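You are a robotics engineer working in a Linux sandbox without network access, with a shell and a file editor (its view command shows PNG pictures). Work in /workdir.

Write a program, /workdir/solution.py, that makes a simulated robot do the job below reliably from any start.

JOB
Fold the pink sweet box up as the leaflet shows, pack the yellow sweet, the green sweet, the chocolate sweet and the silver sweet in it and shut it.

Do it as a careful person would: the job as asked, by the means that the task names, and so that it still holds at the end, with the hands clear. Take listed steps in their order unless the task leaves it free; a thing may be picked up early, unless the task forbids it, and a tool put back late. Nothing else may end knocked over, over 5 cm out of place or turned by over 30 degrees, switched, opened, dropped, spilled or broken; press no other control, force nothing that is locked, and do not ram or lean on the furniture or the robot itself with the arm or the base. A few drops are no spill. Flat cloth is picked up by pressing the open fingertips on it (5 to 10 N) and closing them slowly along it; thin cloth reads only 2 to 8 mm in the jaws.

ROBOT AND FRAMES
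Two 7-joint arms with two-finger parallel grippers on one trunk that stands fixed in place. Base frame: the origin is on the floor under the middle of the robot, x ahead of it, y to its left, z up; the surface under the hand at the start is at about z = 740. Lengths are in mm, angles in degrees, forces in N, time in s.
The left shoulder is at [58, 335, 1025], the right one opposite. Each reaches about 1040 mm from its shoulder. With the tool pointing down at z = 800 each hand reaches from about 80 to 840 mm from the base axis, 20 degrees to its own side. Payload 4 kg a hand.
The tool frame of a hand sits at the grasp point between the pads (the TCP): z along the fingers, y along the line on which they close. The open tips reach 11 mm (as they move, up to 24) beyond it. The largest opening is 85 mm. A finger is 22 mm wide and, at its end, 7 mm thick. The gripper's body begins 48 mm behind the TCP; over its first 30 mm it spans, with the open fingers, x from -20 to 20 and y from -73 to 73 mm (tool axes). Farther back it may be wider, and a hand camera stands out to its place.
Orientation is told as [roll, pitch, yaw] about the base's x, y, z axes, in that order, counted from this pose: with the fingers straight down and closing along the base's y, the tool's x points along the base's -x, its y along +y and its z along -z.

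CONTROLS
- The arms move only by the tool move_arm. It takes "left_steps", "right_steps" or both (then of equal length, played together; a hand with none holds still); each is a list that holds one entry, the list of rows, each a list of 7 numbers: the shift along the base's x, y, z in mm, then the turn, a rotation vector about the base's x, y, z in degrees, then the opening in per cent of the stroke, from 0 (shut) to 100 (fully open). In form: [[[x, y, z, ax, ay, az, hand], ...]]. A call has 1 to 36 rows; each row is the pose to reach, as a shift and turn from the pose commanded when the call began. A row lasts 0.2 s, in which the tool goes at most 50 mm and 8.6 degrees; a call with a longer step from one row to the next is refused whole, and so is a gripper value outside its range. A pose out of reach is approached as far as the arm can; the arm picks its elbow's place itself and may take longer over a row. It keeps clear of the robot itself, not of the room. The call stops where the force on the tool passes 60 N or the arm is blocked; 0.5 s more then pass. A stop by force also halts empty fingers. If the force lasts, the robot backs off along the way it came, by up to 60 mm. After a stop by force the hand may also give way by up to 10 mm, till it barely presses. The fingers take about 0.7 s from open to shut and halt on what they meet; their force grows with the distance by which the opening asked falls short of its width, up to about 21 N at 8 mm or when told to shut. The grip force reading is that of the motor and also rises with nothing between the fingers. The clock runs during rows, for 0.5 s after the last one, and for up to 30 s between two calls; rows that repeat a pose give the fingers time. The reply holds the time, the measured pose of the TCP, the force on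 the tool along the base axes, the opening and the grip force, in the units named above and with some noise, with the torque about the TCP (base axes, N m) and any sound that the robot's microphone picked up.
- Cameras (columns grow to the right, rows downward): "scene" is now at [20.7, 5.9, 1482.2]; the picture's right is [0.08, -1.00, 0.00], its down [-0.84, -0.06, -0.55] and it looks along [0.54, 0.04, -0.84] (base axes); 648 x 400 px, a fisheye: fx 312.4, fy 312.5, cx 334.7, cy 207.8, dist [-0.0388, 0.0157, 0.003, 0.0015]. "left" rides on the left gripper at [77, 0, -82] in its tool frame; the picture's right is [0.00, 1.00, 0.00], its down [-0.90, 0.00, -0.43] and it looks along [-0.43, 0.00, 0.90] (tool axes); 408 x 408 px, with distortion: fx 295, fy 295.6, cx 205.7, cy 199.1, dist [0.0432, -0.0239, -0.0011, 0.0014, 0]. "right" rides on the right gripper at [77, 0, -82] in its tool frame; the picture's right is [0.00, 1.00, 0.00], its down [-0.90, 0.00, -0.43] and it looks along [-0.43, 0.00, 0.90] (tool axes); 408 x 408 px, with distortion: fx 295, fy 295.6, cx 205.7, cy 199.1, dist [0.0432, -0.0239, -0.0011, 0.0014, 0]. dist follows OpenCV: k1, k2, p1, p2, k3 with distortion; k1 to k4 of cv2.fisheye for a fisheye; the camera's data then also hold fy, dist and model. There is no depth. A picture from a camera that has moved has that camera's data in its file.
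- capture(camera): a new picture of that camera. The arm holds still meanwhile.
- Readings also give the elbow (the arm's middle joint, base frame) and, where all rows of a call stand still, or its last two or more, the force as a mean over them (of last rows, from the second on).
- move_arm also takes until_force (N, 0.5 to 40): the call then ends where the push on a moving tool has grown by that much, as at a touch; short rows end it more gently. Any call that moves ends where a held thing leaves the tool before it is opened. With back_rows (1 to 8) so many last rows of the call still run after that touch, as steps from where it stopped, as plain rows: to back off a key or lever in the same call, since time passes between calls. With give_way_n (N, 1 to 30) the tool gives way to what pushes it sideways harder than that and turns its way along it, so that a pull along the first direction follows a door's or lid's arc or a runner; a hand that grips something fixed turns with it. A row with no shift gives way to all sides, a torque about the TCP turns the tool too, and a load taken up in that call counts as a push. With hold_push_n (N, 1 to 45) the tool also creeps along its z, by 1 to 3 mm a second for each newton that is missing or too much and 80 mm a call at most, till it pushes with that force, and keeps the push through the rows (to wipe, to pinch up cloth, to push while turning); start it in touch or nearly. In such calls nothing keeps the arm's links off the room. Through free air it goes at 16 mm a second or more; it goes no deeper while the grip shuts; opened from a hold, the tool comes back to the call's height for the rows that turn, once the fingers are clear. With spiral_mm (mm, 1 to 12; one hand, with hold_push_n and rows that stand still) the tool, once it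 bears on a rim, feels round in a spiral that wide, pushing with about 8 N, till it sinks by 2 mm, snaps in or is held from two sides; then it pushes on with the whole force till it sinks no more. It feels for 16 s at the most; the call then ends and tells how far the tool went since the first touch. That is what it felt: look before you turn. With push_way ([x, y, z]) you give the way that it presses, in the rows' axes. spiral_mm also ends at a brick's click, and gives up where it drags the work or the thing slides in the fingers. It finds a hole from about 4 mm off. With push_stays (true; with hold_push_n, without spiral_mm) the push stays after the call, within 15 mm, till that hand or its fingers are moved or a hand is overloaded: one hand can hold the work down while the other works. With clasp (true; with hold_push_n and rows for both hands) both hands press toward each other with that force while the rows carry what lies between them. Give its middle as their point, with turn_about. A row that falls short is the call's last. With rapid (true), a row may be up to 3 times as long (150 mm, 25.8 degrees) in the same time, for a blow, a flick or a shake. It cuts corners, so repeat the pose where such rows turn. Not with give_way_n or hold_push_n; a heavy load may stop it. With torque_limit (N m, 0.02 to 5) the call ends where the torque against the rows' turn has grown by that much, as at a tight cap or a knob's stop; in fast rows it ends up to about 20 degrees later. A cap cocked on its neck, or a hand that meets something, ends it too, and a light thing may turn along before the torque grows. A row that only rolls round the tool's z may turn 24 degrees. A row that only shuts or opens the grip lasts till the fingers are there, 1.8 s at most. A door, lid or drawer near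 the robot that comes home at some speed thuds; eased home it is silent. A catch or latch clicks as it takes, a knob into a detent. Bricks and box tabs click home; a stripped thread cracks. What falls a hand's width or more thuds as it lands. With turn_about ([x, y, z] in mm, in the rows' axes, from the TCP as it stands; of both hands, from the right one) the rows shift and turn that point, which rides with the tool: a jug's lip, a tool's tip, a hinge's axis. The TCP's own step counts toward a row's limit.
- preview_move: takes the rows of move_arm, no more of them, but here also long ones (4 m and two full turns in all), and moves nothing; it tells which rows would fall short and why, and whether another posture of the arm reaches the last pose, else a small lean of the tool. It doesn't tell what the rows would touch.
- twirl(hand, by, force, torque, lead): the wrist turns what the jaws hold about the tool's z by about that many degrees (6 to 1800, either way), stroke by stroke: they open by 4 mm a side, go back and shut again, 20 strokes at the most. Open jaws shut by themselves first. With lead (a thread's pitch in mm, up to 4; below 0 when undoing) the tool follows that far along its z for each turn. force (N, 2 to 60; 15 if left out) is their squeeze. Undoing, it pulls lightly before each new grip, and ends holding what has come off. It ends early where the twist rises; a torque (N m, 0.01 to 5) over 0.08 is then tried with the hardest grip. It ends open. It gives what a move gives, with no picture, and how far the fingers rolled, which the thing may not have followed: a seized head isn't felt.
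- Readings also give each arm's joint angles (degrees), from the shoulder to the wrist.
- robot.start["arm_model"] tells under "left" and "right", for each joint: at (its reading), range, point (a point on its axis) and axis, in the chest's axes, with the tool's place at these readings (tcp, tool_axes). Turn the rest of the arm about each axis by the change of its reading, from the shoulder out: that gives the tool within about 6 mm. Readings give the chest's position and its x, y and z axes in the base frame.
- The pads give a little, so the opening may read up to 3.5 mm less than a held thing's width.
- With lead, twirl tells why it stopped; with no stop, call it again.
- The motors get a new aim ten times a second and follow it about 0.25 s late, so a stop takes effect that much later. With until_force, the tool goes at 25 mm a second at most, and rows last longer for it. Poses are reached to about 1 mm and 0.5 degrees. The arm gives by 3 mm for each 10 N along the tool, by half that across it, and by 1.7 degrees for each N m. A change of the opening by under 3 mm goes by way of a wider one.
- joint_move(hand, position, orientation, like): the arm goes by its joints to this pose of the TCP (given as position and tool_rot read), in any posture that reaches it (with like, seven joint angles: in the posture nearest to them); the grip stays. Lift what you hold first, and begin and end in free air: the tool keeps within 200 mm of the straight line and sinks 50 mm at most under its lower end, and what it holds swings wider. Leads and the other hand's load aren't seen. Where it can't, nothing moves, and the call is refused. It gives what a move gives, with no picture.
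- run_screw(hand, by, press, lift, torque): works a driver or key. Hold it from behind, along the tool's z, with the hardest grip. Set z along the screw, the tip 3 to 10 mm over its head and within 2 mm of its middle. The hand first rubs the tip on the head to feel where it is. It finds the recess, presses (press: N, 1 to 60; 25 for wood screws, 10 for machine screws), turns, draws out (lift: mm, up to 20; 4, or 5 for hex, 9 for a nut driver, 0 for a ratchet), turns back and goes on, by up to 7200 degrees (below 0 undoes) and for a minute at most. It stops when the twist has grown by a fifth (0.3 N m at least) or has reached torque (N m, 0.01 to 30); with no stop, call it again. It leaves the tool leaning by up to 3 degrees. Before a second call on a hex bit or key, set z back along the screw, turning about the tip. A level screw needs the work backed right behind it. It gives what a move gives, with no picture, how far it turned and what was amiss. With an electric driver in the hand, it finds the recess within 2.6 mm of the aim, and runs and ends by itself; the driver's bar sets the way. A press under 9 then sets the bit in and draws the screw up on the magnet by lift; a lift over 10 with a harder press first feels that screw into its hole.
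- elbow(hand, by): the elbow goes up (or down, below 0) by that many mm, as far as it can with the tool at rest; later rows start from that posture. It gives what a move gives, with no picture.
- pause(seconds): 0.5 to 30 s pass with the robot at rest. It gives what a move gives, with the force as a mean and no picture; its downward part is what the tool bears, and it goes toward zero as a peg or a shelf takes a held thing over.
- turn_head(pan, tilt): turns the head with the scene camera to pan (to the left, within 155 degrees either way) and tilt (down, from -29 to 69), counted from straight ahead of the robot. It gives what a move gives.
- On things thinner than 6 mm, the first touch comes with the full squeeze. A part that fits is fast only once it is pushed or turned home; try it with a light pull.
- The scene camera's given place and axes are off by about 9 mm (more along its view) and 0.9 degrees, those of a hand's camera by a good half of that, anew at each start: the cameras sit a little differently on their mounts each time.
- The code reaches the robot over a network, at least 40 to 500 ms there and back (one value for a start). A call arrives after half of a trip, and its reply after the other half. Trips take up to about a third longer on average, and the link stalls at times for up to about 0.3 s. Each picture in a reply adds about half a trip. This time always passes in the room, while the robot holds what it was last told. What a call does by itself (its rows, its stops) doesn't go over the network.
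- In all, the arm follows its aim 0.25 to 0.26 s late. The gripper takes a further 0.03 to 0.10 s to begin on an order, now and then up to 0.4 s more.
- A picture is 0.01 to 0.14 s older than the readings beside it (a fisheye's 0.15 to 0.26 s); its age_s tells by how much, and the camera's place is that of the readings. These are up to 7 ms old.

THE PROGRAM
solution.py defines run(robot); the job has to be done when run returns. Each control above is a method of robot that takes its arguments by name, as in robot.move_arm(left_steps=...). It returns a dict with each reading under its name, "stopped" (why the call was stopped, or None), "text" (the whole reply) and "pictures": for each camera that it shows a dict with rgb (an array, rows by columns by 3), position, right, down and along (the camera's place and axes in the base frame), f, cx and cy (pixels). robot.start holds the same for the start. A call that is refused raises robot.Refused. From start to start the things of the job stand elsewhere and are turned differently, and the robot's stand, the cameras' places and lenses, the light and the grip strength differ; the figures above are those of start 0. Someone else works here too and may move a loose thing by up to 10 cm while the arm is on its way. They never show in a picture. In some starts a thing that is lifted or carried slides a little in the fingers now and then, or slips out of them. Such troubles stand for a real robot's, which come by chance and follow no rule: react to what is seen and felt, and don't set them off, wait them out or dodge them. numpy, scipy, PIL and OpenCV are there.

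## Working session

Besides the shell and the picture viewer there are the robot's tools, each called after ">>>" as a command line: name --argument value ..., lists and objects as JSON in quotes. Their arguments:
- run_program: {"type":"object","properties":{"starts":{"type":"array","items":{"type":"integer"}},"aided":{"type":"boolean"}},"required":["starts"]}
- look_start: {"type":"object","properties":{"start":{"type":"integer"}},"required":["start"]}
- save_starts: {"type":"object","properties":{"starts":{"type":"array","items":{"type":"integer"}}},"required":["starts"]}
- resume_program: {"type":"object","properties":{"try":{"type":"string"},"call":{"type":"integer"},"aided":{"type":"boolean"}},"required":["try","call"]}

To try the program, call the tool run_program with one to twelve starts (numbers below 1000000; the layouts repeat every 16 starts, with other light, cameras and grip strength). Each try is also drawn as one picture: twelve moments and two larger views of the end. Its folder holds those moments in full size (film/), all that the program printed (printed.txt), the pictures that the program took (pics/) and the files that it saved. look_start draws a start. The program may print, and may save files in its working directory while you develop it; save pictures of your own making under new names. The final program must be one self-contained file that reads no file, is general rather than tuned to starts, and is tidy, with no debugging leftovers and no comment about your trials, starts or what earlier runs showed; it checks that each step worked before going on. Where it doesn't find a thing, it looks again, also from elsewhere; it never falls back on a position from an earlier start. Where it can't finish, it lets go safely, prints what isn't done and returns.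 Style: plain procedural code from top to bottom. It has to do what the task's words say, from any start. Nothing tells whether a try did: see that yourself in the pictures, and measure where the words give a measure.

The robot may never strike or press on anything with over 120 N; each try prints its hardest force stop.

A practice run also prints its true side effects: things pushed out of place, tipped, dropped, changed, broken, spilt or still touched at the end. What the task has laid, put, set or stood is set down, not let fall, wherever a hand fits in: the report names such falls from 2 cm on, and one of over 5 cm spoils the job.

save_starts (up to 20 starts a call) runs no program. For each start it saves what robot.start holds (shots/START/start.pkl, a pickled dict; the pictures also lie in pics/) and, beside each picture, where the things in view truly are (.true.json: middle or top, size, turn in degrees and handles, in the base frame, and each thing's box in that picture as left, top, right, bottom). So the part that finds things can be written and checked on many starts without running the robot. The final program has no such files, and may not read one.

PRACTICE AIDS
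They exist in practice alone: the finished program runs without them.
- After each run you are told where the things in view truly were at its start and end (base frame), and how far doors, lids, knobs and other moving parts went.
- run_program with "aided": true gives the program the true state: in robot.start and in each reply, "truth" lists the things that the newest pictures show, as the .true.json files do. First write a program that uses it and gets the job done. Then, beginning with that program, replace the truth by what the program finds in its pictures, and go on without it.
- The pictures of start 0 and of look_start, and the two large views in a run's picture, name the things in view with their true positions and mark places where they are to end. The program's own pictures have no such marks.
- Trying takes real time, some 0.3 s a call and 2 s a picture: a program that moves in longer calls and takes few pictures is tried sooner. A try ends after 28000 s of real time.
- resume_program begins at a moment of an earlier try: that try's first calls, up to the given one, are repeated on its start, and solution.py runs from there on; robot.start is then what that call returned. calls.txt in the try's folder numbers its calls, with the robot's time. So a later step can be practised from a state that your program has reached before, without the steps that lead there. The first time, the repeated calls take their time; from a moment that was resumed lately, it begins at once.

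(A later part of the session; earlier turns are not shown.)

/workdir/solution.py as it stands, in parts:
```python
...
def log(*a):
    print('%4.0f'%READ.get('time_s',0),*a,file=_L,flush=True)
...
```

>>> run_program --starts '[1,3,4,5,6,7,8,9]' --aided true

```text
start 1: the program ran to its end; ended at 600 s after 296 calls; force stops 0; side effects: none; picture: runs/091_start1/film.png
truly, at the start (base frame, mm): pink sweet box middle [585.0, -123.0, 741.0], turned -170.0 degrees; yellow sweet middle [586.0, 249.0, 753.0], turned 132.0 degrees; pink sweet box inside top [586.0, -125.0, 743.0], turned -170.0 degrees; green sweet middle [536.0, 304.0, 753.0], turned 132.0 degrees; chocolate sweet middle [531.0, 199.0, 753.0], turned 132.0 degrees; silver sweet middle [481.0, 254.0, 752.0], turned 132.0 degrees; pink sweet box right side middle [470.0, -143.0, 741.0], turned to 0.0 degrees (shut 90.0, open 0.0); pink sweet box right back ear middle [487.0, -243.0, 741.0], turned to 0.0 degrees (shut 90.0, open 0.0); pink sweet box back wall middle [603.0, -224.0, 741.0], turned to -0.0 degrees (shut 90.0, open 0.0); pink sweet box right front ear middle [453.0, -42.0, 741.0], turned to -0.0 degrees (shut 90.0, open 0.0); pink sweet box front wall middle [568.0, -22.0, 741.0], turned to -0.0 degrees (shut 90.0, open 0.0); pink sweet box right lid wing middle [514.0, -341.0, 741.0], turned to 0.0 degrees (shut 90.0, open 0.0); pink sweet box lid middle [619.0, -319.0, 741.0], turned to 0.0 degrees (shut 90.0, open 0.0); pink sweet box wall top middle [563.0, 6.0, 741.0], turned to -0.0 degrees (shut 90.0, open 0.0); pink sweet box left side middle [701.0, -103.0, 741.0], turned to 0.0 degrees (shut 90.0, open 0.0); pink sweet box left back ear middle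 [718.0, -204.0, 741.0], turned to 0.0 degrees (shut 90.0, open 0.0)
truly, at the end (base frame, mm): pink sweet box middle [503.0, -40.0, 741.0], turned 169.0 degrees; yellow sweet middle [586.0, 249.0, 753.0], turned 132.0 degrees; green sweet middle [536.0, 304.0, 753.0], turned 132.0 degrees; chocolate sweet middle [531.0, 199.0, 753.0], turned 132.0 degrees; silver sweet middle [481.0, 254.0, 752.0], turned 132.0 degrees; pink sweet box wall top middle [517.0, 32.0, 792.0], turned to 93.5 degrees (shut 90.0, open 0.0); pink sweet box front wall middle [518.0, 36.0, 767.0], turned to 89.5 degrees (shut 90.0, open 0.0); pink sweet box inner wall middle [516.0, 29.0, 767.0], turned to 86.7 degrees (shut 90.0, open 0.0); pink sweet box lid flap middle [515.0, 25.0, 765.0], turned to 83.6 degrees (shut 90.0, open 0.0); pink sweet box lid middle [502.0, -47.0, 789.0], turned to 95.0 degrees (shut 90.0, open 0.0); pink sweet box left lid wing middle [587.0, -61.0, 770.0], turned to 93.4 degrees (shut 90.0, open 0.0); pink sweet box right lid wing middle [417.0, -28.0, 770.0], turned to 89.7 degrees (shut 90.0, open 0.0); pink sweet box left side middle [593.0, -57.0, 767.0], turned to 89.7 degrees (shut 90.0, open 0.0); pink sweet box right side middle [413.0, -23.0, 767.0], turned to 89.7 degrees (shut 90.0, open 0.0); sweets tray middle [533.0, 252.0, 746.0], turned 132.0 degrees; pink sweet box back wall middle [489.0, -116.0, 767.0], turned to 87.7 degrees (shut 90.0, open 0.0)
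truly, parts that move: pink sweet box right side turns from 90 (shut) to 0 (open) degrees: 0 at the start, 0 to 161.3 on the way, 89.7 at the end; pink sweet box right back ear turns from 90 (shut) to 0 (open) degrees: 0 at the start, -78.9 to 154.7 on the way, 89.4 at the end; pink sweet box back wall turns from 90 (shut) to 0 (open) degrees: -0 at the start, -0.2 to 90.5 on the way, 87.7 at the end; pink sweet box right front ear turns from 90 (shut) to 0 (open) degrees: -0 at the start, -78.9 to 149.9 on the way, 89.6 at the end; pink sweet box front wall turns from 90 (shut) to 0 (open) degrees: -0 at the start, -0 to 90.5 on the way, 89.5 at the end; pink sweet box right lid wing turns from 90 (shut) to 0 (open) degrees: 0 at the start, 0 to 172 on the way, 89.7 at the end; pink sweet box lid turns from 90 (shut) to 0 (open) degrees: 0 at the start, -0.4 to 95 on the way, 95 at the end; pink sweet box wall top turns from 90 (shut) to 0 (open) degrees: -0 at the start, -0 to 136 on the way, 93.5 at the end
The box is folded, packed and shut.

start 3: the program ran to its end; ended at 589 s after 313 calls; force stops 0; side effects: none; picture: runs/091_start3/film.png
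truly, at the start (base frame, mm): pink sweet box middle [504.0, -205.0, 741.0], turned 177.0 degrees; yellow sweet middle [373.0, 139.0, 753.0], turned -19.0 degrees; pink sweet box inside top [504.0, -207.0, 743.0], turned 177.0 degrees; green sweet middle [443.0, 115.0, 753.0], turned -19.0 degrees; chocolate sweet middle [397.0, 209.0, 753.0], turned -19.0 degrees; silver sweet middle [467.0, 185.0, 752.0], turned -19.0 degrees; sweets tray middle [420.0, 162.0, 746.0], turned -19.0 degrees; pink sweet box back wall middle [499.0, -307.0, 741.0], turned to -0.0 degrees (shut 90.0, open 0.0); pink sweet box right side middle [387.0, -199.0, 741.0], turned to 0.0 degrees (shut 90.0, open 0.0); pink sweet box front wall middle [510.0, -103.0, 741.0], turned to -0.0 degrees (shut 90.0, open 0.0); pink sweet box left side middle [621.0, -211.0, 741.0], turned to 0.0 degrees (shut 90.0, open 0.0); pink sweet box right back ear middle [382.0, -301.0, 741.0], turned to 0.0 degrees (shut 90.0, open 0.0); pink sweet box wall top middle [511.0, -74.0, 741.0], turned to -0.0 degrees (shut 90.0, open 0.0); pink sweet box left back ear middle [616.0, -313.0, 741.0], turned to 0.0 degrees (shut 90.0, open 0.0); pink sweet box right front ear middle [393.0, -97.0, 741.0], turned to -0.0 degrees (shut 90.0, open 0.0); pink sweet box inner wall middle [512.0, -46.0, 741.0], turned to -0.0 degrees (shut 90.0, open 0.0)
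truly, at the end (base frame, mm): pink sweet box middle [426.0, -129.0, 741.0], turned 177.0 degrees; yellow sweet middle [373.0, 139.0, 753.0], turned -19.0 degrees; pink sweet box inside top [426.0, -131.0, 743.0], turned 177.0 degrees; green sweet middle [443.0, 115.0, 753.0], turned -19.0 degrees; chocolate sweet middle [397.0, 209.0, 753.0], turned -19.0 degrees; silver sweet middle [467.0, 185.0, 752.0], turned -19.0 degrees; pink sweet box lid flap middle [422.0, -190.0, 932.0], turned to 46.8 degrees (shut 90.0, open 0.0); pink sweet box wall top middle [430.0, -56.0, 793.0], turned to 89.3 degrees (shut 90.0, open 0.0); pink sweet box lid middle [421.0, -223.0, 851.0], turned to 50.7 degrees (shut 90.0, open 0.0); pink sweet box front wall middle [430.0, -53.0, 767.0], turned to 89.4 degrees (shut 90.0, open 0.0); pink sweet box right lid wing middle [335.0, -199.0, 850.0], turned to 89.9 degrees (shut 90.0, open 0.0); pink sweet box left lid wing middle [508.0, -208.0, 850.0], turned to 92.0 degrees (shut 90.0, open 0.0); sweets tray middle [420.0, 162.0, 746.0], turned -19.0 degrees; pink sweet box right side middle [334.0, -124.0, 767.0], turned to 89.5 degrees (shut 90.0, open 0.0); pink sweet box left side middle [517.0, -134.0, 767.0], turned to 89.2 degrees (shut 90.0, open 0.0); pink sweet box right back ear middle [359.0, -201.0, 767.0], turned to 86.9 degrees (shut 90.0, open 0.0)
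truly, parts that move: pink sweet box back wall turns from 90 (shut) to 0 (open) degrees: -0 at the start, -0.2 to 90.5 on the way, 65.6 at the end; pink sweet box right side turns from 90 (shut) to 0 (open) degrees: 0 at the start, 0 to 161.5 on the way, 89.5 at the end; pink sweet box front wall turns from 90 (shut) to 0 (open) degrees: -0 at the start, -0 to 90.6 on the way, 89.4 at the end; pink sweet box left side turns from 90 (shut) to 0 (open) degrees: 0 at the start, 0 to 161.6 on the way, 89.2 at the end; pink sweet box right back ear turns from 90 (shut) to 0 (open) degrees: 0 at the start, -78.8 to 153.1 on the way, 86.9 at the end; pink sweet box wall top turns from 90 (shut) to 0 (open) degrees: -0 at the start, -0 to 134.1 on the way, 89.3 at the end; pink sweet box left back ear turns from 90 (shut) to 0 (open) degrees: 0 at the start, -78.8 to 155 on the way, 87.8 at the end; pink sweet box right front ear turns from 90 (shut) to 0 (open) degrees: -0 at the start, -78.9 to 147.1 on the way, 89.6 at the end
Stopped, as the lid caught on something. Not done: shutting the lid.

start 4: the program ran to its end; ended at 521 s after 270 calls; force stops 0; side effects: none; picture: runs/091_start4/film.png
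truly, at the start (base frame, mm): pink sweet box middle [434.0, -175.0, 741.0], turned -171.0 degrees; yellow sweet middle [447.0, 248.0, 753.0], turned 160.0 degrees; pink sweet box inside top [434.0, -177.0, 743.0], turned -171.0 degrees; green sweet middle [378.0, 273.0, 753.0], turned 160.0 degrees; chocolate sweet middle [422.0, 178.0, 753.0], turned 160.0 degrees; silver sweet middle [352.0, 204.0, 752.0], turned 160.0 degrees; sweets tray middle [400.0, 226.0, 746.0], turned 160.0 degrees; pink sweet box left side middle [550.0, -156.0, 741.0], turned to 0.0 degrees (shut 90.0, open 0.0); sweet box leaflet middle [738.0, -190.0, 873.0], turned -86.0 degrees; pink sweet box left front ear middle [533.0, -55.0, 741.0], turned to -0.0 degrees (shut 90.0, open 0.0); pink sweet box left back ear middle [566.0, -256.0, 741.0], turned to 0.0 degrees (shut 90.0, open 0.0); pink sweet box front wall middle [417.0, -74.0, 741.0], turned to -0.0 degrees (shut 90.0, open 0.0); pink sweet box wall top middle [413.0, -46.0, 741.0], turned to -0.0 degrees (shut 90.0, open 0.0); pink sweet box back wall middle [451.0, -276.0, 741.0], turned to -0.0 degrees (shut 90.0, open 0.0); pink sweet box inner wall middle [408.0, -18.0, 741.0], turned to -0.0 degrees (shut 90.0, open 0.0); pink sweet box right side middle [319.0, -194.0, 741.0], turned to 0.0 degrees (shut 90.0, open 0.0)
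truly, at the end (base frame, mm): yellow sweet middle [447.0, 248.0, 753.0], turned 160.0 degrees; green sweet middle [378.0, 273.0, 753.0], turned 160.0 degrees; chocolate sweet middle [422.0, 178.0, 753.0], turned 160.0 degrees; silver sweet middle [352.0, 204.0, 752.0], turned 160.0 degrees; pink sweet box wall top middle [422.0, -91.0, 792.0], turned to 90.6 degrees (shut 90.0, open 0.0); pink sweet box front wall middle [423.0, -88.0, 767.0], turned to 89.5 degrees (shut 90.0, open 0.0); pink sweet box inner wall middle [422.0, -95.0, 767.0], turned to 89.9 degrees (shut 90.0, open 0.0); pink sweet box lid flap middle [422.0, -99.0, 765.0], turned to 83.3 degrees (shut 90.0, open 0.0); pink sweet box lid middle [420.0, -172.0, 789.0], turned to 94.9 degrees (shut 90.0, open 0.0); pink sweet box left lid wing middle [506.0, -173.0, 770.0], turned to 92.8 degrees (shut 90.0, open 0.0); pink sweet box right lid wing middle [333.0, -166.0, 770.0], turned to 89.5 degrees (shut 90.0, open 0.0); pink sweet box left side middle [512.0, -168.0, 767.0], turned to 89.7 degrees (shut 90.0, open 0.0); pink sweet box right side middle [328.0, -162.0, 767.0], turned to 89.7 degrees (shut 90.0, open 0.0); pink sweet box back wall middle [417.0, -242.0, 767.0], turned to 87.7 degrees (shut 90.0, open 0.0); sweets tray middle [400.0, 226.0, 746.0], turned 160.0 degrees; sweet box leaflet middle [738.0, -190.0, 873.0], turned -86.0 degrees
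truly, parts that move: pink sweet box left side turns from 90 (shut) to 0 (open) degrees: 0 at the start, 0 to 161.5 on the way, 89.7 at the end; pink sweet box left front ear turns from 90 (shut) to 0 (open) degrees: -0 at the start, -78.8 to 94.9 on the way, 89.9 at the end; pink sweet box left back ear turns from 90 (shut) to 0 (open) degrees: 0 at the start, -78.8 to 148.2 on the way, 89.4 at the end; pink sweet box front wall turns from 90 (shut) to 0 (open) degrees: -0 at the start, -0 to 90.5 on the way, 89.5 at the end; pink sweet box wall top turns from 90 (shut) to 0 (open) degrees: -0 at the start, -0 to 136.5 on the way, 90.6 at the end; pink sweet box back wall turns from 90 (shut) to 0 (open) degrees: -0 at the start, -0.2 to 90.5 on the way, 87.7 at the end; pink sweet box inner wall turns from 90 (shut) to 0 (open) degrees: -0 at the start, -0 to 108.2 on the way, 89.9 at the end; pink sweet box right side turns from 90 (shut) to 0 (open) degrees: 0 at the start, 0 to 161.4 on the way, 89.7 at the end
The box is folded, packed and shut.

start 5: the program ran to its end; ended at 526 s after 256 calls; force stops 0; side effects: none; picture: runs/091_start5/film.png
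truly, at the start (base frame, mm): pink sweet box middle [442.0, -205.0, 741.0], turned 158.0 degrees; yellow sweet middle [398.0, 160.0, 753.0], turned 84.0 degrees; pink sweet box inside top [442.0, -207.0, 743.0], turned 158.0 degrees; green sweet middle [406.0, 233.0, 753.0], turned 84.0 degrees; chocolate sweet middle [324.0, 168.0, 753.0], turned 84.0 degrees; silver sweet middle [332.0, 241.0, 752.0], turned 84.0 degrees; pink sweet box front wall middle [481.0, -111.0, 741.0], turned to -0.0 degrees (shut 90.0, open 0.0); pink sweet box wall top middle [492.0, -84.0, 741.0], turned to -0.0 degrees (shut 90.0, open 0.0); pink sweet box inner wall middle [503.0, -58.0, 741.0], turned to -0.0 degrees (shut 90.0, open 0.0); pink sweet box right front ear middle [373.0, -66.0, 741.0], turned to -0.0 degrees (shut 90.0, open 0.0); pink sweet box right side middle [334.0, -161.0, 741.0], turned to 0.0 degrees (shut 90.0, open 0.0); pink sweet box left front ear middle [590.0, -155.0, 741.0], turned to -0.0 degrees (shut 90.0, open 0.0); sweets tray middle [365.0, 200.0, 746.0], turned 84.0 degrees; pink sweet box left side middle [551.0, -250.0, 741.0], turned to 0.0 degrees (shut 90.0, open 0.0); pink sweet box back wall middle [403.0, -300.0, 741.0], turned to -0.0 degrees (shut 90.0, open 0.0); pink sweet box right back ear middle [295.0, -255.0, 741.0], turned to 0.0 degrees (shut 90.0, open 0.0)
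truly, at the end (base frame, mm): yellow sweet middle [398.0, 160.0, 753.0], turned 84.0 degrees; green sweet middle [406.0, 233.0, 753.0], turned 84.0 degrees; chocolate sweet middle [324.0, 168.0, 753.0], turned 84.0 degrees; silver sweet middle [332.0, 241.0, 752.0], turned 84.0 degrees; pink sweet box wall top middle [416.0, -82.0, 792.0], turned to 94.8 degrees (shut 90.0, open 0.0); pink sweet box front wall middle [416.0, -79.0, 767.0], turned to 89.5 degrees (shut 90.0, open 0.0); pink sweet box inner wall middle [416.0, -85.0, 767.0], turned to 85.1 degrees (shut 90.0, open 0.0); pink sweet box lid flap middle [416.0, -90.0, 767.0], turned to 85.0 degrees (shut 90.0, open 0.0); pink sweet box lid middle [414.0, -163.0, 790.0], turned to 93.9 degrees (shut 90.0, open 0.0); pink sweet box right lid wing middle [326.0, -157.0, 771.0], turned to 89.2 degrees (shut 90.0, open 0.0); pink sweet box left lid wing middle [500.0, -163.0, 771.0], turned to 93.1 degrees (shut 90.0, open 0.0); pink sweet box right side middle [322.0, -152.0, 767.0], turned to 89.8 degrees (shut 90.0, open 0.0); pink sweet box left side middle [505.0, -158.0, 767.0], turned to 89.8 degrees (shut 90.0, open 0.0); pink sweet box back wall middle [411.0, -233.0, 767.0], turned to 87.6 degrees (shut 90.0, open 0.0); sweets tray middle [365.0, 200.0, 746.0], turned 84.0 degrees; sweet box leaflet middle [755.0, -208.0, 873.0], turned -74.0 degrees
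truly, parts that move: pink sweet box front wall turns from 90 (shut) to 0 (open) degrees: -0 at the start, -0 to 90.5 on the way, 89.5 at the end; pink sweet box wall top turns from 90 (shut) to 0 (open) degrees: -0 at the start, -0 to 132.8 on the way, 94.8 at the end; pink sweet box inner wall turns from 90 (shut) to 0 (open) degrees: -0 at the start, -0 to 108.2 on the way, 85.1 at the end; pink sweet box right front ear turns from 90 (shut) to 0 (open) degrees: -0 at the start, -78.8 to 148.6 on the way, 89.6 at the end; pink sweet box right side turns from 90 (shut) to 0 (open) degrees: 0 at the start, 0 to 161.3 on the way, 89.8 at the end; pink sweet box left front ear turns from 90 (shut) to 0 (open) degrees: -0 at the start, -78.9 to 150.4 on the way, 89.6 at the end; pink sweet box left side turns from 90 (shut) to 0 (open) degrees: 0 at the start, 0 to 161.6 on the way, 89.8 at the end; pink sweet box back wall turns from 90 (shut) to 0 (open) degrees: -0 at the start, -0.2 to 90.5 on the way, 87.6 at the end
The box is folded, packed and shut.

start 6: the program ran to its end; ended at 481 s after 272 calls; force stops 0; side effects: none; picture: runs/091_start6/film.png
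truly, at the start (base frame, mm): pink sweet box middle [507.0, -193.0, 741.0], turned -179.0 degrees; yellow sweet middle [381.0, 327.0, 753.0], turned -46.0 degrees; pink sweet box inside top [507.0, -194.0, 743.0], turned -179.0 degrees; green sweet middle [433.0, 274.0, 753.0], turned -46.0 degrees; chocolate sweet middle [434.0, 379.0, 753.0], turned -46.0 degrees; silver sweet middle [486.0, 326.0, 752.0], turned -46.0 degrees; pink sweet box wall top middle [505.0, -61.0, 741.0], turned to -0.0 degrees (shut 90.0, open 0.0); pink sweet box inner wall middle [505.0, -33.0, 741.0], turned to -0.0 degrees (shut 90.0, open 0.0); pink sweet box front wall middle [506.0, -90.0, 741.0], turned to -0.0 degrees (shut 90.0, open 0.0); pink sweet box right front ear middle [389.0, -91.0, 741.0], turned to -0.0 degrees (shut 90.0, open 0.0); pink sweet box right side middle [390.0, -194.0, 741.0], turned to 0.0 degrees (shut 90.0, open 0.0); pink sweet box left front ear middle [623.0, -89.0, 741.0], turned to -0.0 degrees (shut 90.0, open 0.0); pink sweet box left side middle [624.0, -191.0, 741.0], turned to 0.0 degrees (shut 90.0, open 0.0); sweets tray middle [433.0, 326.0, 746.0], turned -46.0 degrees; pink sweet box back wall middle [508.0, -295.0, 741.0], turned to -0.0 degrees (shut 90.0, open 0.0); pink sweet box right back ear middle [391.0, -296.0, 741.0], turned to 0.0 degrees (shut 90.0, open 0.0)
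truly, at the end (base frame, mm): pink sweet box middle [454.0, -100.0, 741.0], turned 170.0 degrees; yellow sweet middle [381.0, 327.0, 753.0], turned -46.0 degrees; pink sweet box inside top [453.0, -102.0, 743.0], turned 170.0 degrees; green sweet middle [433.0, 274.0, 753.0], turned -46.0 degrees; chocolate sweet middle [434.0, 379.0, 753.0], turned -46.0 degrees; silver sweet middle [486.0, 326.0, 752.0], turned -46.0 degrees; pink sweet box wall top middle [466.0, -27.0, 793.0], turned to 86.1 degrees (shut 90.0, open 0.0); pink sweet box inner wall middle [465.0, -31.0, 768.0], turned to 93.0 degrees (shut 90.0, open 0.0); pink sweet box front wall middle [467.0, -24.0, 767.0], turned to 89.4 degrees (shut 90.0, open 0.0); pink sweet box lid flap middle [433.0, -218.0, 936.0], turned to 51.9 degrees (shut 90.0, open 0.0); pink sweet box right side middle [363.0, -84.0, 767.0], turned to 89.1 degrees (shut 90.0, open 0.0); pink sweet box right lid wing middle [350.0, -187.0, 856.0], turned to 89.9 degrees (shut 90.0, open 0.0); pink sweet box left side middle [544.0, -116.0, 767.0], turned to 89.1 degrees (shut 90.0, open 0.0); pink sweet box lid middle [433.0, -220.0, 850.0], turned to 32.8 degrees (shut 90.0, open 0.0); pink sweet box left lid wing middle [520.0, -217.0, 856.0], turned to 93.7 degrees (shut 90.0, open 0.0); pink sweet box right back ear middle [378.0, -163.0, 767.0], turned to 86.1 degrees (shut 90.0, open 0.0)
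truly, parts that move: pink sweet box wall top turns from 90 (shut) to 0 (open) degrees: -0 at the start, -0 to 134.8 on the way, 86.1 at the end; pink sweet box inner wall turns from 90 (shut) to 0 (open) degrees: -0 at the start, -0 to 109 on the way, 93 at the end; pink sweet box front wall turns from 90 (shut) to 0 (open) degrees: -0 at the start, -0 to 90.5 on the way, 89.4 at the end; pink sweet box right front ear turns from 90 (shut) to 0 (open) degrees: -0 at the start, -78.9 to 150 on the way, 89.6 at the end; pink sweet box right side turns from 90 (shut) to 0 (open) degrees: 0 at the start, 0 to 161.4 on the way, 89.1 at the end; pink sweet box left front ear turns from 90 (shut) to 0 (open) degrees: -0 at the start, -78.9 to 147.9 on the way, 89.6 at the end; pink sweet box left side turns from 90 (shut) to 0 (open) degrees: 0 at the start, 0 to 161.5 on the way, 89.1 at the end; pink sweet box back wall turns from 90 (shut) to 0 (open) degrees: -0 at the start, -0.2 to 90.5 on the way, 47.9 at the end
Stopped, as the box is not to be seen as it should be. Not done: shutting the lid.

start 7: the program ran to its end; ended at 528 s after 263 calls; force stops 0; side effects: none; picture: runs/091_start7/film.png
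truly, at the start (base frame, mm): pink sweet box middle [405.0, -164.0, 741.0], turned -171.0 degrees; yellow sweet middle [500.0, 163.0, 753.0], turned 57.0 degrees; pink sweet box inside top [405.0, -166.0, 743.0], turned -171.0 degrees; green sweet middle [540.0, 225.0, 753.0], turned 57.0 degrees; chocolate sweet middle [438.0, 204.0, 753.0], turned 57.0 degrees; silver sweet middle [478.0, 266.0, 752.0], turned 57.0 degrees; pink sweet box front wall middle [390.0, -63.0, 741.0], turned to -0.0 degrees (shut 90.0, open 0.0); pink sweet box left front ear middle [505.0, -45.0, 741.0], turned to -0.0 degrees (shut 90.0, open 0.0); pink sweet box left side middle [521.0, -147.0, 741.0], turned to 0.0 degrees (shut 90.0, open 0.0); sweets tray middle [489.0, 214.0, 746.0], turned 57.0 degrees; pink sweet box wall top middle [385.0, -35.0, 741.0], turned to -0.0 degrees (shut 90.0, open 0.0); pink sweet box inner wall middle [381.0, -7.0, 741.0], turned to -0.0 degrees (shut 90.0, open 0.0); sweet box leaflet middle [676.0, -214.0, 873.0], turned -85.0 degrees; pink sweet box back wall middle [421.0, -265.0, 741.0], turned to -0.0 degrees (shut 90.0, open 0.0); pink sweet box left back ear middle [536.0, -247.0, 741.0], turned to 0.0 degrees (shut 90.0, open 0.0); pink sweet box right front ear middle [274.0, -81.0, 741.0], turned to -0.0 degrees (shut 90.0, open 0.0)
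truly, at the end (base frame, mm): pink sweet box middle [360.0, -187.0, 741.0], turned 179.0 degrees; yellow sweet middle [500.0, 163.0, 753.0], turned 57.0 degrees; green sweet middle [540.0, 225.0, 753.0], turned 57.0 degrees; chocolate sweet middle [438.0, 204.0, 753.0], turned 57.0 degrees; silver sweet middle [478.0, 266.0, 752.0], turned 57.0 degrees; pink sweet box wall top middle [362.0, -113.0, 793.0], turned to 90.2 degrees (shut 90.0, open 0.0); pink sweet box front wall middle [362.0, -110.0, 767.0], turned to 89.5 degrees (shut 90.0, open 0.0); pink sweet box inner wall middle [362.0, -117.0, 767.0], turned to 90.2 degrees (shut 90.0, open 0.0); pink sweet box lid middle [360.0, -192.0, 790.0], turned to 92.4 degrees (shut 90.0, open 0.0); pink sweet box right lid wing middle [273.0, -187.0, 770.0], turned to 89.8 degrees (shut 90.0, open 0.0); pink sweet box right side middle [268.0, -184.0, 767.0], turned to 89.4 degrees (shut 90.0, open 0.0); pink sweet box left lid wing middle [446.0, -191.0, 770.0], turned to 93.2 degrees (shut 90.0, open 0.0); pink sweet box left side middle [452.0, -189.0, 767.0], turned to 89.4 degrees (shut 90.0, open 0.0); pink sweet box back wall middle [358.0, -263.0, 767.0], turned to 89.9 degrees (shut 90.0, open 0.0); sweets tray middle [489.0, 214.0, 746.0], turned 57.0 degrees; sweet box leaflet middle [676.0, -214.0, 873.0], turned -85.0 degrees
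truly, parts that move: pink sweet box front wall turns from 90 (shut) to 0 (open) degrees: -0 at the start, -0 to 90.5 on the way, 89.5 at the end; pink sweet box left front ear turns from 90 (shut) to 0 (open) degrees: -0 at the start, -78.8 to 147.1 on the way, 89.6 at the end; pink sweet box left side turns from 90 (shut) to 0 (open) degrees: 0 at the start, 0 to 161.5 on the way, 89.4 at the end; pink sweet box wall top turns from 90 (shut) to 0 (open) degrees: -0 at the start, -0 to 134.5 on the way, 90.2 at the end; pink sweet box inner wall turns from 90 (shut) to 0 (open) degrees: -0 at the start, -0 to 108.5 on the way, 90.2 at the end; pink sweet box back wall turns from 90 (shut) to 0 (open) degrees: -0 at the start, -0.2 to 90.5 on the way, 89.9 at the end; pink sweet box left back ear turns from 90 (shut) to 0 (open) degrees: 0 at the start, -78.8 to 153.2 on the way, 89.6 at the end; pink sweet box right front ear turns from 90 (shut) to 0 (open) degrees: -0 at the start, -78.9 to 147.8 on the way, 89.6 at the end
The box is folded, packed and shut.

start 8: the program ran to its end; ended at 516 s after 281 calls; force stops 0; side effects: none; picture: runs/091_start8/film.png
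truly, at the start (base frame, mm): pink sweet box middle [397.0, 12.0, 741.0], turned -163.0 degrees; yellow sweet middle [576.0, 314.0, 753.0], turned 146.0 degrees; pink sweet box inside top [398.0, 10.0, 743.0], turned -163.0 degrees; green sweet middle [514.0, 355.0, 753.0], turned 146.0 degrees; chocolate sweet middle [535.0, 253.0, 753.0], turned 146.0 degrees; silver sweet middle [473.0, 294.0, 752.0], turned 146.0 degrees; pink sweet box front wall middle [367.0, 109.0, 741.0], turned to -0.0 degrees (shut 90.0, open 0.0); pink sweet box right side middle [285.0, -23.0, 741.0], turned to 0.0 degrees (shut 90.0, open 0.0); pink sweet box back wall middle [427.0, -86.0, 741.0], turned to -0.0 degrees (shut 90.0, open 0.0); pink sweet box wall top middle [358.0, 137.0, 741.0], turned to -0.0 degrees (shut 90.0, open 0.0); pink sweet box right front ear middle [255.0, 75.0, 741.0], turned to -0.0 degrees (shut 90.0, open 0.0); pink sweet box left side middle [509.0, 46.0, 741.0], turned to 0.0 degrees (shut 90.0, open 0.0); pink sweet box inner wall middle [350.0, 164.0, 741.0], turned to -0.0 degrees (shut 90.0, open 0.0); pink sweet box right back ear middle [315.0, -120.0, 741.0], turned to 0.0 degrees (shut 90.0, open 0.0); pink sweet box left front ear middle [479.0, 144.0, 741.0], turned to -0.0 degrees (shut 90.0, open 0.0); pink sweet box left back ear middle [539.0, -51.0, 741.0], turned to 0.0 degrees (shut 90.0, open 0.0)
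truly, at the end (base frame, mm): pink sweet box middle [401.0, -133.0, 741.0], turned 175.0 degrees; yellow sweet middle [576.0, 314.0, 753.0], turned 146.0 degrees; green sweet middle [514.0, 355.0, 753.0], turned 146.0 degrees; chocolate sweet middle [535.0, 253.0, 753.0], turned 146.0 degrees; silver sweet middle [473.0, 294.0, 752.0], turned 146.0 degrees; pink sweet box wall top middle [408.0, -60.0, 792.0], turned to 91.8 degrees (shut 90.0, open 0.0); pink sweet box front wall middle [408.0, -56.0, 767.0], turned to 89.5 degrees (shut 90.0, open 0.0); pink sweet box inner wall middle [407.0, -63.0, 767.0], turned to 87.7 degrees (shut 90.0, open 0.0); pink sweet box lid flap middle [407.0, -68.0, 766.0], turned to 84.8 degrees (shut 90.0, open 0.0); pink sweet box lid middle [401.0, -140.0, 790.0], turned to 94.6 degrees (shut 90.0, open 0.0); pink sweet box right side middle [310.0, -125.0, 767.0], turned to 89.6 degrees (shut 90.0, open 0.0); pink sweet box left lid wing middle [486.0, -145.0, 770.0], turned to 93.0 degrees (shut 90.0, open 0.0); pink sweet box left side middle [493.0, -141.0, 767.0], turned to 89.6 degrees (shut 90.0, open 0.0); pink sweet box back wall middle [394.0, -210.0, 767.0], turned to 87.7 degrees (shut 90.0, open 0.0); sweet box leaflet middle [723.0, -78.0, 873.0], turned -94.0 degrees; yellow baby t-shirt middle [362.0, -778.0, 771.0]
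truly, parts that move: pink sweet box front wall turns from 90 (shut) to 0 (open) degrees: -0 at the start, -0 to 90.5 on the way, 89.5 at the end; pink sweet box right side turns from 90 (shut) to 0 (open) degrees: 0 at the start, 0 to 161.4 on the way, 89.6 at the end; pink sweet box back wall turns from 90 (shut) to 0 (open) degrees: -0 at the start, -0.2 to 90.5 on the way, 87.7 at the end; pink sweet box wall top turns from 90 (shut) to 0 (open) degrees: -0 at the start, -0 to 135.4 on the way, 91.8 at the end; pink sweet box right front ear turns from 90 (shut) to 0 (open) degrees: -0 at the start, -78.9 to 147.2 on the way, 89.6 at the end; pink sweet box left side turns from 90 (shut) to 0 (open) degrees: 0 at the start, 0 to 161.5 on the way, 89.6 at the end; pink sweet box inner wall turns from 90 (shut) to 0 (open) degrees: -0 at the start, -0 to 108.5 on the way, 87.7 at the end; pink sweet box right back ear turns from 90 (shut) to 0 (open) degrees: 0 at the start, -78.9 to 153.2 on the way, 89.5 at the end
The box is folded, packed and shut.

start 9: the program ran to its end; ended at 655 s after 312 calls; force stops 0; side effects: none; picture: runs/091_start9/film.png
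truly, at the start (base frame, mm): pink sweet box middle [350.0, -192.0, 741.0], turned -174.0 degrees; yellow sweet middle [457.0, 71.0, 753.0], turned 27.0 degrees; pink sweet box inside top [350.0, -194.0, 743.0], turned -174.0 degrees; green sweet middle [523.0, 105.0, 753.0], turned 27.0 degrees; chocolate sweet middle [423.0, 137.0, 753.0], turned 27.0 degrees; silver sweet middle [489.0, 171.0, 752.0], turned 27.0 degrees; pink sweet box left back ear middle [477.0, -282.0, 741.0], turned to 0.0 degrees (shut 90.0, open 0.0); pink sweet box left side middle [466.0, -180.0, 741.0], turned to 0.0 degrees (shut 90.0, open 0.0); sweet box leaflet middle [740.0, -198.0, 873.0], turned -83.0 degrees; pink sweet box left lid wing middle [477.0, -383.0, 741.0], turned to 0.0 degrees (shut 90.0, open 0.0); sweets tray middle [473.0, 121.0, 746.0], turned 27.0 degrees; pink sweet box back wall middle [361.0, -294.0, 741.0], turned to -0.0 degrees (shut 90.0, open 0.0); pink sweet box lid middle [371.0, -391.0, 741.0], turned to 0.0 degrees (shut 90.0, open 0.0); pink sweet box left front ear middle [456.0, -78.0, 741.0], turned to -0.0 degrees (shut 90.0, open 0.0); pink sweet box lid flap middle [380.0, -483.0, 741.0], turned to 0.0 degrees (shut 90.0, open 0.0); pink sweet box front wall middle [339.0, -91.0, 741.0], turned to -0.0 degrees (shut 90.0, open 0.0)
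truly, at the end (base frame, mm): pink sweet box middle [365.0, -191.0, 741.0], turned 176.0 degrees; yellow sweet middle [457.0, 71.0, 753.0], turned 27.0 degrees; pink sweet box inside top [365.0, -192.0, 743.0], turned 176.0 degrees; chocolate sweet middle [423.0, 137.0, 753.0], turned 27.0 degrees; silver sweet middle [489.0, 171.0, 752.0], turned 27.0 degrees; pink sweet box lid flap middle [361.0, -251.0, 932.0], turned to 46.3 degrees (shut 90.0, open 0.0); pink sweet box wall top middle [370.0, -117.0, 792.0], turned to 91.3 degrees (shut 90.0, open 0.0); pink sweet box lid middle [359.0, -284.0, 851.0], turned to 50.7 degrees (shut 90.0, open 0.0); pink sweet box right lid wing middle [273.0, -258.0, 850.0], turned to 89.4 degrees (shut 90.0, open 0.0); pink sweet box front wall middle [370.0, -114.0, 767.0], turned to 89.4 degrees (shut 90.0, open 0.0); pink sweet box left lid wing middle [447.0, -270.0, 850.0], turned to 91.8 degrees (shut 90.0, open 0.0); pink sweet box right side middle [274.0, -185.0, 767.0], turned to 89.6 degrees (shut 90.0, open 0.0); pink sweet box left side middle [457.0, -197.0, 767.0], turned to 89.4 degrees (shut 90.0, open 0.0); pink sweet box right back ear middle [297.0, -261.0, 767.0], turned to 86.9 degrees (shut 90.0, open 0.0); pink sweet box back wall middle [359.0, -283.0, 762.0], turned to 51.4 degrees (shut 90.0, open 0.0); sweets tray middle [473.0, 121.0, 746.0], turned 27.0 degrees
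truly, parts that move: pink sweet box left back ear turns from 90 (shut) to 0 (open) degrees: 0 at the start, -78.8 to 156.4 on the way, 87.9 at the end; pink sweet box left side turns from 90 (shut) to 0 (open) degrees: 0 at the start, 0 to 161.5 on the way, 89.4 at the end; pink sweet box left lid wing turns from 90 (shut) to 0 (open) degrees: 0 at the start, 0 to 172 on the way, 91.8 at the end; pink sweet box back wall turns from 90 (shut) to 0 (open) degrees: -0 at the start, -0.2 to 90.5 on the way, 51.4 at the end; pink sweet box lid turns from 90 (shut) to 0 (open) degrees: 0 at the start, -3.7 to 84.7 on the way, 50.7 at the end; pink sweet box left front ear turns from 90 (shut) to 0 (open) degrees: -0 at the start, -78.8 to 146.1 on the way, 89.6 at the end; pink sweet box lid flap turns from 90 (shut) to 0 (open) degrees: 0 at the start, 0 to 97.6 on the way, 46.3 at the end; pink sweet box front wall turns from 90 (shut) to 0 (open) degrees: -0 at the start, -0 to 90.6 on the way, 89.4 at the end
Stopped, as the lid caught on something. Not done: shutting the lid.
```

```bash
cd /workdir; cat > tmp/c.sh <<'E'
#!/bin/bash
# c.sh RUN starts: the closing part of the log, compact
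r=$1; shift
for s in "$@"; do echo "--- $s $(grep MODE /workdir/runs/${r}_start$s/log.txt)"; sed -n '/== pack_sweets/,$p' /workdir/runs/${r}_start$s/log.txt | sed -E 's/ +/ /g; s/np.float64//g; s/ (fw|iw|lbe|lfe|llw|ls|rbe|rfe|rlw|rs|wt)=[0-9]+//g; s/\[ /[/g' | cut -c1-${W:-175}; done
E
chmod +x tmp/c.sh; tmp/c.sh 091 7 3 4
```

```text
--- 7   42 MODE normal
--- 3   46 MODE wide
--- 4   46 MODE wide2
```

```bash
cd /workdir; sed -i 's/== pack_sweets/== raise_back_wall/' tmp/c.sh; tmp/c.sh 091 7 3 4
```

```text
--- 7   42 MODE normal
 438 == raise_back_wall call 224 j7 {'left': 123.2, 'right': 142.4, 'el': 174.5} bw=26 lf=53
 443 lid (24, 4, (0.014172021266186111)) lf=53 [0.2 0.1 0.1]
 454 . 229 l tip [0.2 72.7 101. ] F [-0.8 0. 0.8] w0.0 | r tip [0.2 -358. 199.5] F [0.4 1. 0.3] w0.0 lf=53 
 454 locate 231 ('left',) moved 1.2 err [-0. -1. 0.2] mis [0.02, 0.01]
 456 . 232 l tip [0.4 73.4 66. ] F [0.5 -0. -0.7] w0.0 lf=53 
 458 . 233 l tip [-0.5 72.8 56.7] F [0.2 0.1 0.8] w0.0 lf=53 STOP
 460 . 234 l tip [0.2 74.9 54.8] F [-0.2 2.4 16.7] w0.0 lf=53 
 460 press True l tip [0.2 74.9 54.8] F [-0.2 2.4 16.7]
 460 locate 237 ('left', 'right') moved 0.4 err [0.1 0. 0.3] mis [0.02, 0.04, 0.1]
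 464 . 238 r tip [-0.1 -234.5 67. ] F [-0.5 -0.2 -0.1] w0.0 l=2 lf=53 
 478 . 239 r tip [-40. 7.2 105.8] F [0.7 -1. 1.3] w0.0 l=58 lf=52 
 479 . 240 l tip [0.7 74.8 67.7] F [0.3 -1.1 0.6] w0.0 l=58 lf=52 
 481 . 241 l tip [0.6 118.8 130.2] F [-0.3 0.3 1. ] w0.0 bw=90 l=58 lf=52 
 483 . 243 r tip [-39.9 16.2 99.4] F [0.8 -0.7 0.9] w0.0 bw=90 l=61 lf=52 
 488 . 244 l tip [-0.7 51.9 127.8] F [-0.1 0.4 0.1] w39.8 bw=90 l=61 lf=52 
 490 . 245 l tip [0.2 48.6 119.9] F [-0.3 0. 0.9] w39.8 l=64 lf=52 
 493 . 246 r tip [-0. -98.6 29.6] F [-0.3 0. 0.4] w0.0 bw=90 l=64 lf=52 
 494 . 247 r tip [0.4 -89. 29.3] F [0.3 0.1 0.1] w0.0 bw=90 l=64 lf=52 
 498 . 248 l tip [-0.7 44.5 94.6] F [-0.5 6.5 2.4] w41.6 | r tip [0.8 -88.7 29.5] F [0.6 -6.8 1. ] w0.0 bw=90 l=71 lf=92 
 499 . 249 l tip [-0.7 44.5 94.5] F [-1.4 6.7 2.5] w41.6 bw=90 l=71 lf=92 
 500 . 250 l tip [-0.7 43.3 93.9] F [-0.9 7.2 3.2] w41.6 bw=90 l=72 lf=96 
 502 . 251 l tip [-0.7 44.5 79.2] F [-0.6 8.1 2.1] w41.6 bw=89 l=78 lf=103 
 504 . 252 l tip [-0.5 45.8 68.3] F [-1.1 6.8 1.8] w41.6 bw=89 l=82 lf=104 
 507 . 253 l tip [0.5 63.4 62.8] F [-0.5 -1. 3.3] w40.4 bw=87 l=85 lf=92 
 510 . 254 l tip [1.4 68. 46.6] F [0.6 6.1 8.5] w46.3 bw=90 l=91 lf=89 
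 510 ! call 255 move_arm ['stopped in row 3 (left hand): the held thing left the tool; the commanded pose is now the measured one']
 513 . 256 r tip [-0.1 -149.1 160.5] F [0.2 -1. 0. ] w0.0 l=92 lf=86 
 516 . 257 l tip [0. 68.1 63.2] F [-0.3 -0.4 -0.6] w40.0 l=92 lf=86 
 517 . 258 l tip [0.2 130.7 163. ] F [0. 0.7 -0.2] w40.0 bw=90 l=92 lf=86 
 520 lid (88, 94, (0.0704025298815458)) bw=90 l=92 [1.8 0.4 -0.6]
 520 == shut_lid call 262 j7 {'left': 144.1, 'right': 75.4, 'el': 319.8} bw=90 l=92
 520 END bw=90 l=92 [1.8 0.4 -0.6]
--- 3   46 MODE wide
 412 == raise_back_wall call 220 j7 {'left': 124.4, 'right': 143.6, 'el': 195.5} bw=24 lf=52
 416 lid (24, -4, (0.033966801376039545)) lf=52 [1.3 1.7 0.2]
 425 . 225 l tip [1.4 74.1 99.1] F [-0.4 -0.1 0.5] w0.1 | r tip [-2.7 -360.1 200.8] F [0.1 -0.1 0.1] w0.0 lf=52 
 425 locate 227 ('left',) moved 3.2 err [1.1 -0. -0.3] mis [0.04, 0.05]
 427 . 228 l tip [0.2 72.7 66.3] F [0.2 0.2 -0.2] w0.1 lf=52 
 428 . 229 l tip [0.3 72.6 56.5] F [-0.4 0.8 0.6] w0.1 lf=52 STOP
 431 . 230 l tip [0.3 74. 55.6] F [0.6 2. 16.1] w0.1 lf=52 
 431 press True l tip [0.3 74. 55.6] F [0.6 2. 16.1]
 431 locate 233 ('left', 'right') moved 1.4 err [1.1 0.5 0. ] mis [0.03, 0.06, 0.15]
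 435 . 234 r tip [-2.9 -243.7 55.5] F [0.1 0.6 -1. ] w0.0 lf=52 
 449 . 235 r tip [-42. 3.6 106.2] F [0.3 0.1 0.3] w0.0 l=57 lf=52 
 451 . 236 l tip [1.6 73.9 66.3] F [0.6 -0.8 -0.1] w0.1 l=57 lf=52 
 452 . 237 l tip [1.8 117.5 129.1] F [0.4 0.1 0.2] w0.1 bw=90 l=57 lf=52 
 454 . 239 r tip [-42.3 13.5 100.8] F [0.6 -0.3 1. ] w0.0 bw=90 l=60 lf=52 
 458 . 240 l tip [0.2 51.3 127.1] F [0.9 -0.3 1.4] w39.9 bw=90 l=60 lf=52 
 460 . 241 l tip [1.1 48.8 119.7] F [-0.8 0.3 0.8] w39.9 l=63 lf=52 
 463 . 242 r tip [-4.2 -101.7 30. ] F [0.7 -0.1 0.4] w0.0 bw=90 l=63 lf=52 
 464 . 243 r tip [-3.3 -90.4 29.8] F [0.7 0. -0.7] w0.0 bw=90 l=63 lf=52 
 467 . 244 l tip [-1.6 43.1 94. ] F [-0.4 5.6 1.8] w40.6 | r tip [-3.1 -90.5 30.2] F [-1.1 -3.5 0.2] w0.0 bw=89 l=71 lf=91 
 468 . 245 l tip [-1.9 45.9 94.4] F [0.5 3.5 0.9] w40.1 bw=89 l=71 lf=84 
 470 . 246 l tip [-1.5 48.6 95.3] F [0.1 2.8 2. ] w40.1 bw=89 l=71 lf=76 
 471 . 247 l tip [-1.4 49. 95.5] F [0.7 2.7 1.3] w40.1 bw=89 l=71 lf=75 
 472 . 248 l tip [-0.4 49.1 94.6] F [-0.3 3.2 1.5] w40.1 bw=89 l=71 lf=75 
 474 . 249 l tip [-0.3 51.6 79.2] F [0.6 4.5 2. ] w40.8 bw=89 l=78 lf=74 
 476 . 250 l tip [-0.3 54.1 70.9] F [-0.8 6.4 4.7] w40.8 bw=89 l=81 lf=65 
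 478 . 251 l tip [0.5 64.4 61.8] F [0.1 -0.8 0.9] w40.0 bw=90 l=83 lf=54 
 480 . 252 l tip [0.5 64.6 58. ] F [-3.7 6.7 24.6] w42.9 bw=89 l=85 lf=49 
 483 . 253 r tip [-2.9 -150.3 163.5] F [-0.4 0.2 -0.5] w0.0 l=85 lf=49 
 483 ! call 254 move_arm ['stopped in row 11 (left hand): the held thing left the tool; the commanded pose is now the measured one']
 486 . 254 l tip [-0.4 67.8 60.3] F [0.3 0.6 1. ] w40.0 l=85 lf=46 
 487 . 255 l tip [-0.9 127.3 163. ] F [-0.1 0.3 0.2] w40.0 bw=49 l=49 lf=47 
 490 lid (54, 44, (0.04320917831461582)) l=49 lf=47 [1.1 1.6 -0.1]
 500 . 260 l tip [0.7 73.4 99.8] F [0.4 0.4 -1. ] w0.0 | r tip [-3.4 -362.7 202.7] F [-0. 0.3 0.7] w0.0 l=49 lf=47 
 500 locate 262 ('left',) moved 3.0 err [0.9 0.2 -0.7] mis [0.11, 0.05]
 502 . 263 l tip [-0.3 73.9 68.1] F [1.1 -0.5 -0.5] w0.0 l=49 
 503 . 264 l tip [-0.3 73.8 55.5] F [0.2 0.4 0.2] w0.0 bw=48 l=49 STOP
 506 . 265 l tip [-0.1 75.3 53.9] F [-0.1 1.6 14.4] w0.0 bw=48 l=49 
 506 press True l tip [-0.1 75.3 53.9] F [-0.1 1.6 14.4]
 506 locate 268 ('left', 'right') moved 1.2 err [0.9 -0.9 -0.7] mis [0.11, 0.06, 0.22]
 510 . 269 r tip [-44.8 -105.5 141.3] F [0.2 -1.5 0.2] w0.0 bw=49 l=49 lf=47 
 514 . 270 r tip [-44.2 -43. 138.1] F [-1.2 -3.8 3.3] w0.0 bw=65 l=58 lf=47 STOP
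 514 FAILED ['persist', 'shut_lid', 'push_lid_over'] the lid caught on something
 523 lid (54, 44, (0.045049710024855014)) l=51 lf=47 [1.6 1.4 0.2]
 533 . 279 l tip [0.5 74.7 100.4] F [0.3 -0.5 0. ] w0.0 | r tip [0.5 -360.2 200.8] F [-0.1 -0.2 0. ] w0.0 l=51 lf=47 
 533 locate 281 ('left',) moved 3.7 err [1.2 -0.3 -0.6] mis [0.14, 0.06]
 535 . 282 l tip [0.6 73.9 66.8] F [1.5 0.3 0. ] w0.0 l=51 lf=47 
 537 . 283 l tip [0.9 72.5 56.4] F [-0.2 -0.3 1. ] w0.0 bw=51 l=51 STOP
 539 . 284 l tip [1. 74. 54.8] F [0.8 2.3 16.9] w0.0 bw=51 l=51 
 539 press True l tip [1. 74. 54.8] F [0.8 2.3 16.9]
 539 locate 287 ('left', 'right') moved 0.7 err [1. 0.2 -0.7] mis [0.14, 0.06, 0.22]
 545 . 288 r tip [-39.3 -101.5 141.8] F [-0.3 -0.4 -0.5] w0.0 bw=51 l=51 lf=47 
 549 . 289 r tip [-39. -40.8 139.4] F [-0.8 -2.8 1.4] w0.0 bw=66 l=58 lf=47 STOP
 549 FAILED ['persist', 'shut_lid', 'push_lid_over'] the lid caught on something
 558 lid (54, 44, (0.03609228002213614)) l=51 lf=47 [1. 1.7 -0.2]
 568 . 298 l tip [0.9 72.8 100.1] F [-0.3 0.4 -0.3] w0.0 | r tip [2.4 -359.2 199.7] F [0.7 0.7 -0.2] w0.2 l=51 lf=47 
 568 locate 300 ('left',) moved 1.8 err [0.9 0.8 -0.5] mis [0.07, 0.06]
 570 . 301 l tip [1. 71.9 65.8] F [0.3 0.8 -0.8] w0.0 l=51 lf=47 
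 571 . 302 l tip [0.2 73.9 55.1] F [-0.5 -0.2 1.1] w0.0 bw=51 l=51 STOP
 574 . 303 l tip [0.8 75.4 53.1] F [0. 1.4 15.3] w0.0 bw=51 l=51 
 574 press True l tip [0.8 75.4 53.1] F [0. 1.4 15.3]
 574 locate 306 ('left', 'right') moved 0.4 err [0.6 0.8 0.4] mis [0.06, 0.07, 0.22]
 579 . 307 r tip [-39.2 -100.5 137.4] F [0.1 0.6 -0.7] w0.2 bw=51 l=51 lf=47 
 583 . 308 r tip [-38.1 -42. 140. ] F [-1.4 -2.8 1.7] w0.2 bw=66 l=58 lf=47 STOP
 583 FAILED ['persist', 'shut_lid', 'push_lid_over'] the lid caught on something
 589 END l=51 lf=47 [0.6 -4.2 0.4]
--- 4   46 MODE wide2
 409 == raise_back_wall call 219 j7 {'left': 119.4, 'right': 144.8, 'el': 186.0} bw=25 lf=51
 414 lid (30, -4, (0.02528144409937888)) l=6 lf=51 [0.2 1. 0.2]
 423 . 224 l tip [-0.4 73.4 99.3] F [0.5 0. 0. ] w0.0 | r tip [-1.5 -363.7 200.6] F [-0.1 -0.5 -0.1] w0.0 lf=51 
 423 locate 226 ('left',) moved 3.0 err [-0.3 -0.7 -0.3] mis [0.03, 0.07]
 425 . 227 l tip [0.6 73.3 65.8] F [-0.1 0.5 0.1] w0.0 lf=51 
 427 . 228 l tip [0.4 72.5 56.5] F [-0.1 1.2 -0.2] w0.0 lf=51 STOP
 429 . 229 l tip [0.3 73.3 55.9] F [-0.1 0.3 14.5] w0.0 lf=51 
 429 press True l tip [0.3 73.3 55.9] F [-0.1 0.3 14.5]
 429 locate 232 ('left', 'right') moved 1.0 err [0. 0.2 -0.6] mis [0.04, 0.09, 0.21]
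 433 . 233 r tip [-2.5 -240.6 70.8] F [-0.6 -0.3 0.1] w0.0 l=6 lf=51 
 446 . 234 r tip [-41.8 1.7 106.4] F [-0.6 -0.2 -0.1] w0.0 l=56 lf=51 
 447 . 235 l tip [-0.4 74.4 67.5] F [0.9 0.4 0.1] w0.0 l=56 lf=51 
 448 . 236 l tip [-1.5 118.7 129.6] F [-0.4 1.1 0.5] w0.0 bw=90 l=56 lf=51 
 451 . 238 r tip [-41.8 11.2 100.6] F [-0.4 -0.6 0.8] w0.0 bw=90 l=59 lf=50 
 455 . 239 l tip [0.1 52.2 126.9] F [-0.3 0.6 0.5] w40.0 bw=90 l=60 lf=51 
 456 . 240 l tip [-0.4 48.4 119.3] F [-0.8 0.7 0.3] w40.0 l=63 lf=52 
 459 . 241 r tip [-2.3 -103.9 29.9] F [-0.1 -0.7 0.5] w0.0 bw=90 l=63 lf=52 
 461 . 242 r tip [-1.2 -94.2 30. ] F [0.2 -0.4 0. ] w0.0 bw=90 l=63 lf=52 
 464 . 243 l tip [-0.3 42.4 94.3] F [0.4 5.1 1.6] w40.4 | r tip [-1.1 -92.9 30.4] F [0.4 -4.6 0.3] w0.0 bw=90 l=70 lf=86 
 465 . 244 l tip [-0.5 43.1 95. ] F [0.2 3.1 1.7] w40.4 bw=90 l=70 lf=85 
 466 . 245 l tip [-0.8 44.1 94.4] F [-0.4 3.5 1.9] w40.4 bw=90 l=70 lf=82 
 468 . 246 l tip [-0.2 46.3 82.9] F [0.2 6.2 8.8] w40.9 bw=88 l=76 lf=79 
 470 . 247 l tip [-0.4 49. 78. ] F [-2.8 10.6 19.8] w43.9 bw=86 l=78 lf=76 
 473 . 248 l tip [0. 55.2 77.8] F [-3.3 -3.1 23.7] w44.4 bw=90 l=75 lf=80 
 473 ! call 249 move_arm ['stopped in row 8 (left hand): the held thing left the tool; the commanded pose is now the measured one']
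 476 . 250 l tip [-0.9 45.9 96.3] F [-0.7 3.2 1.9] w40.3 bw=87 l=70 lf=88 
 478 . 251 l tip [-0.9 43.6 96.2] F [-0.3 4.3 1.2] w40.8 bw=87 l=69 lf=92 
 480 . 252 l tip [-0.7 44.8 78.4] F [-0.7 3.4 0.1] w40.8 bw=87 l=76 lf=99 
 481 . 253 l tip [-0.5 46.7 68.6] F [-0.3 4.7 2.4] w41.2 bw=87 l=82 lf=94 
 484 . 254 l tip [0.3 61.5 64.4] F [-0.4 -1.1 2.9] w40.5 bw=87 l=84 lf=92 
 487 . 255 l tip [1.1 65. 46.2] F [-0.9 1.9 4.2] w42.1 bw=88 l=94 lf=84 
 489 . 256 r tip [-1.3 -148.7 161.1] F [-0.2 -1. -0.8] w0.0 l=94 lf=84 
 492 . 257 l tip [0.4 66. 63. ] F [-0.1 1. -0.1] w40.2 l=94 lf=84 
 493 . 258 l tip [0.1 125.8 163.9] F [-0.5 -0.3 0. ] w40.2 bw=88 l=94 lf=84 
 496 lid (88, 90, (0.05212659691919457)) bw=88 l=94 lf=84 [0.7 1.8 0.2]
 505 . 263 l tip [-0.5 50.3 84.7] F [-0.9 0.6 -0.8] w0.0 bw=88 l=94 lf=84 
 509 . 264 l tip [-0.2 48.3 48.5] F [-1.2 0.8 4.9] w0.0 bw=88 l=95 lf=83 
 512 . 265 l tip [-0. 48.4 100.6] F [0.4 0. -0.4] w0.0 bw=88 l=95 lf=83 
 514 lid (88, 90, (0.0516607105318478)) bw=88 l=95 lf=83 [0.4 2.2 0.3]
 514 == shut_lid call 269 j7 {'left': 140.3, 'right': 80.4, 'el': 322.7} bw=88 l=95 lf=83
 514 END bw=88 l=95 lf=83 [0.4 2.2 0.3]
```

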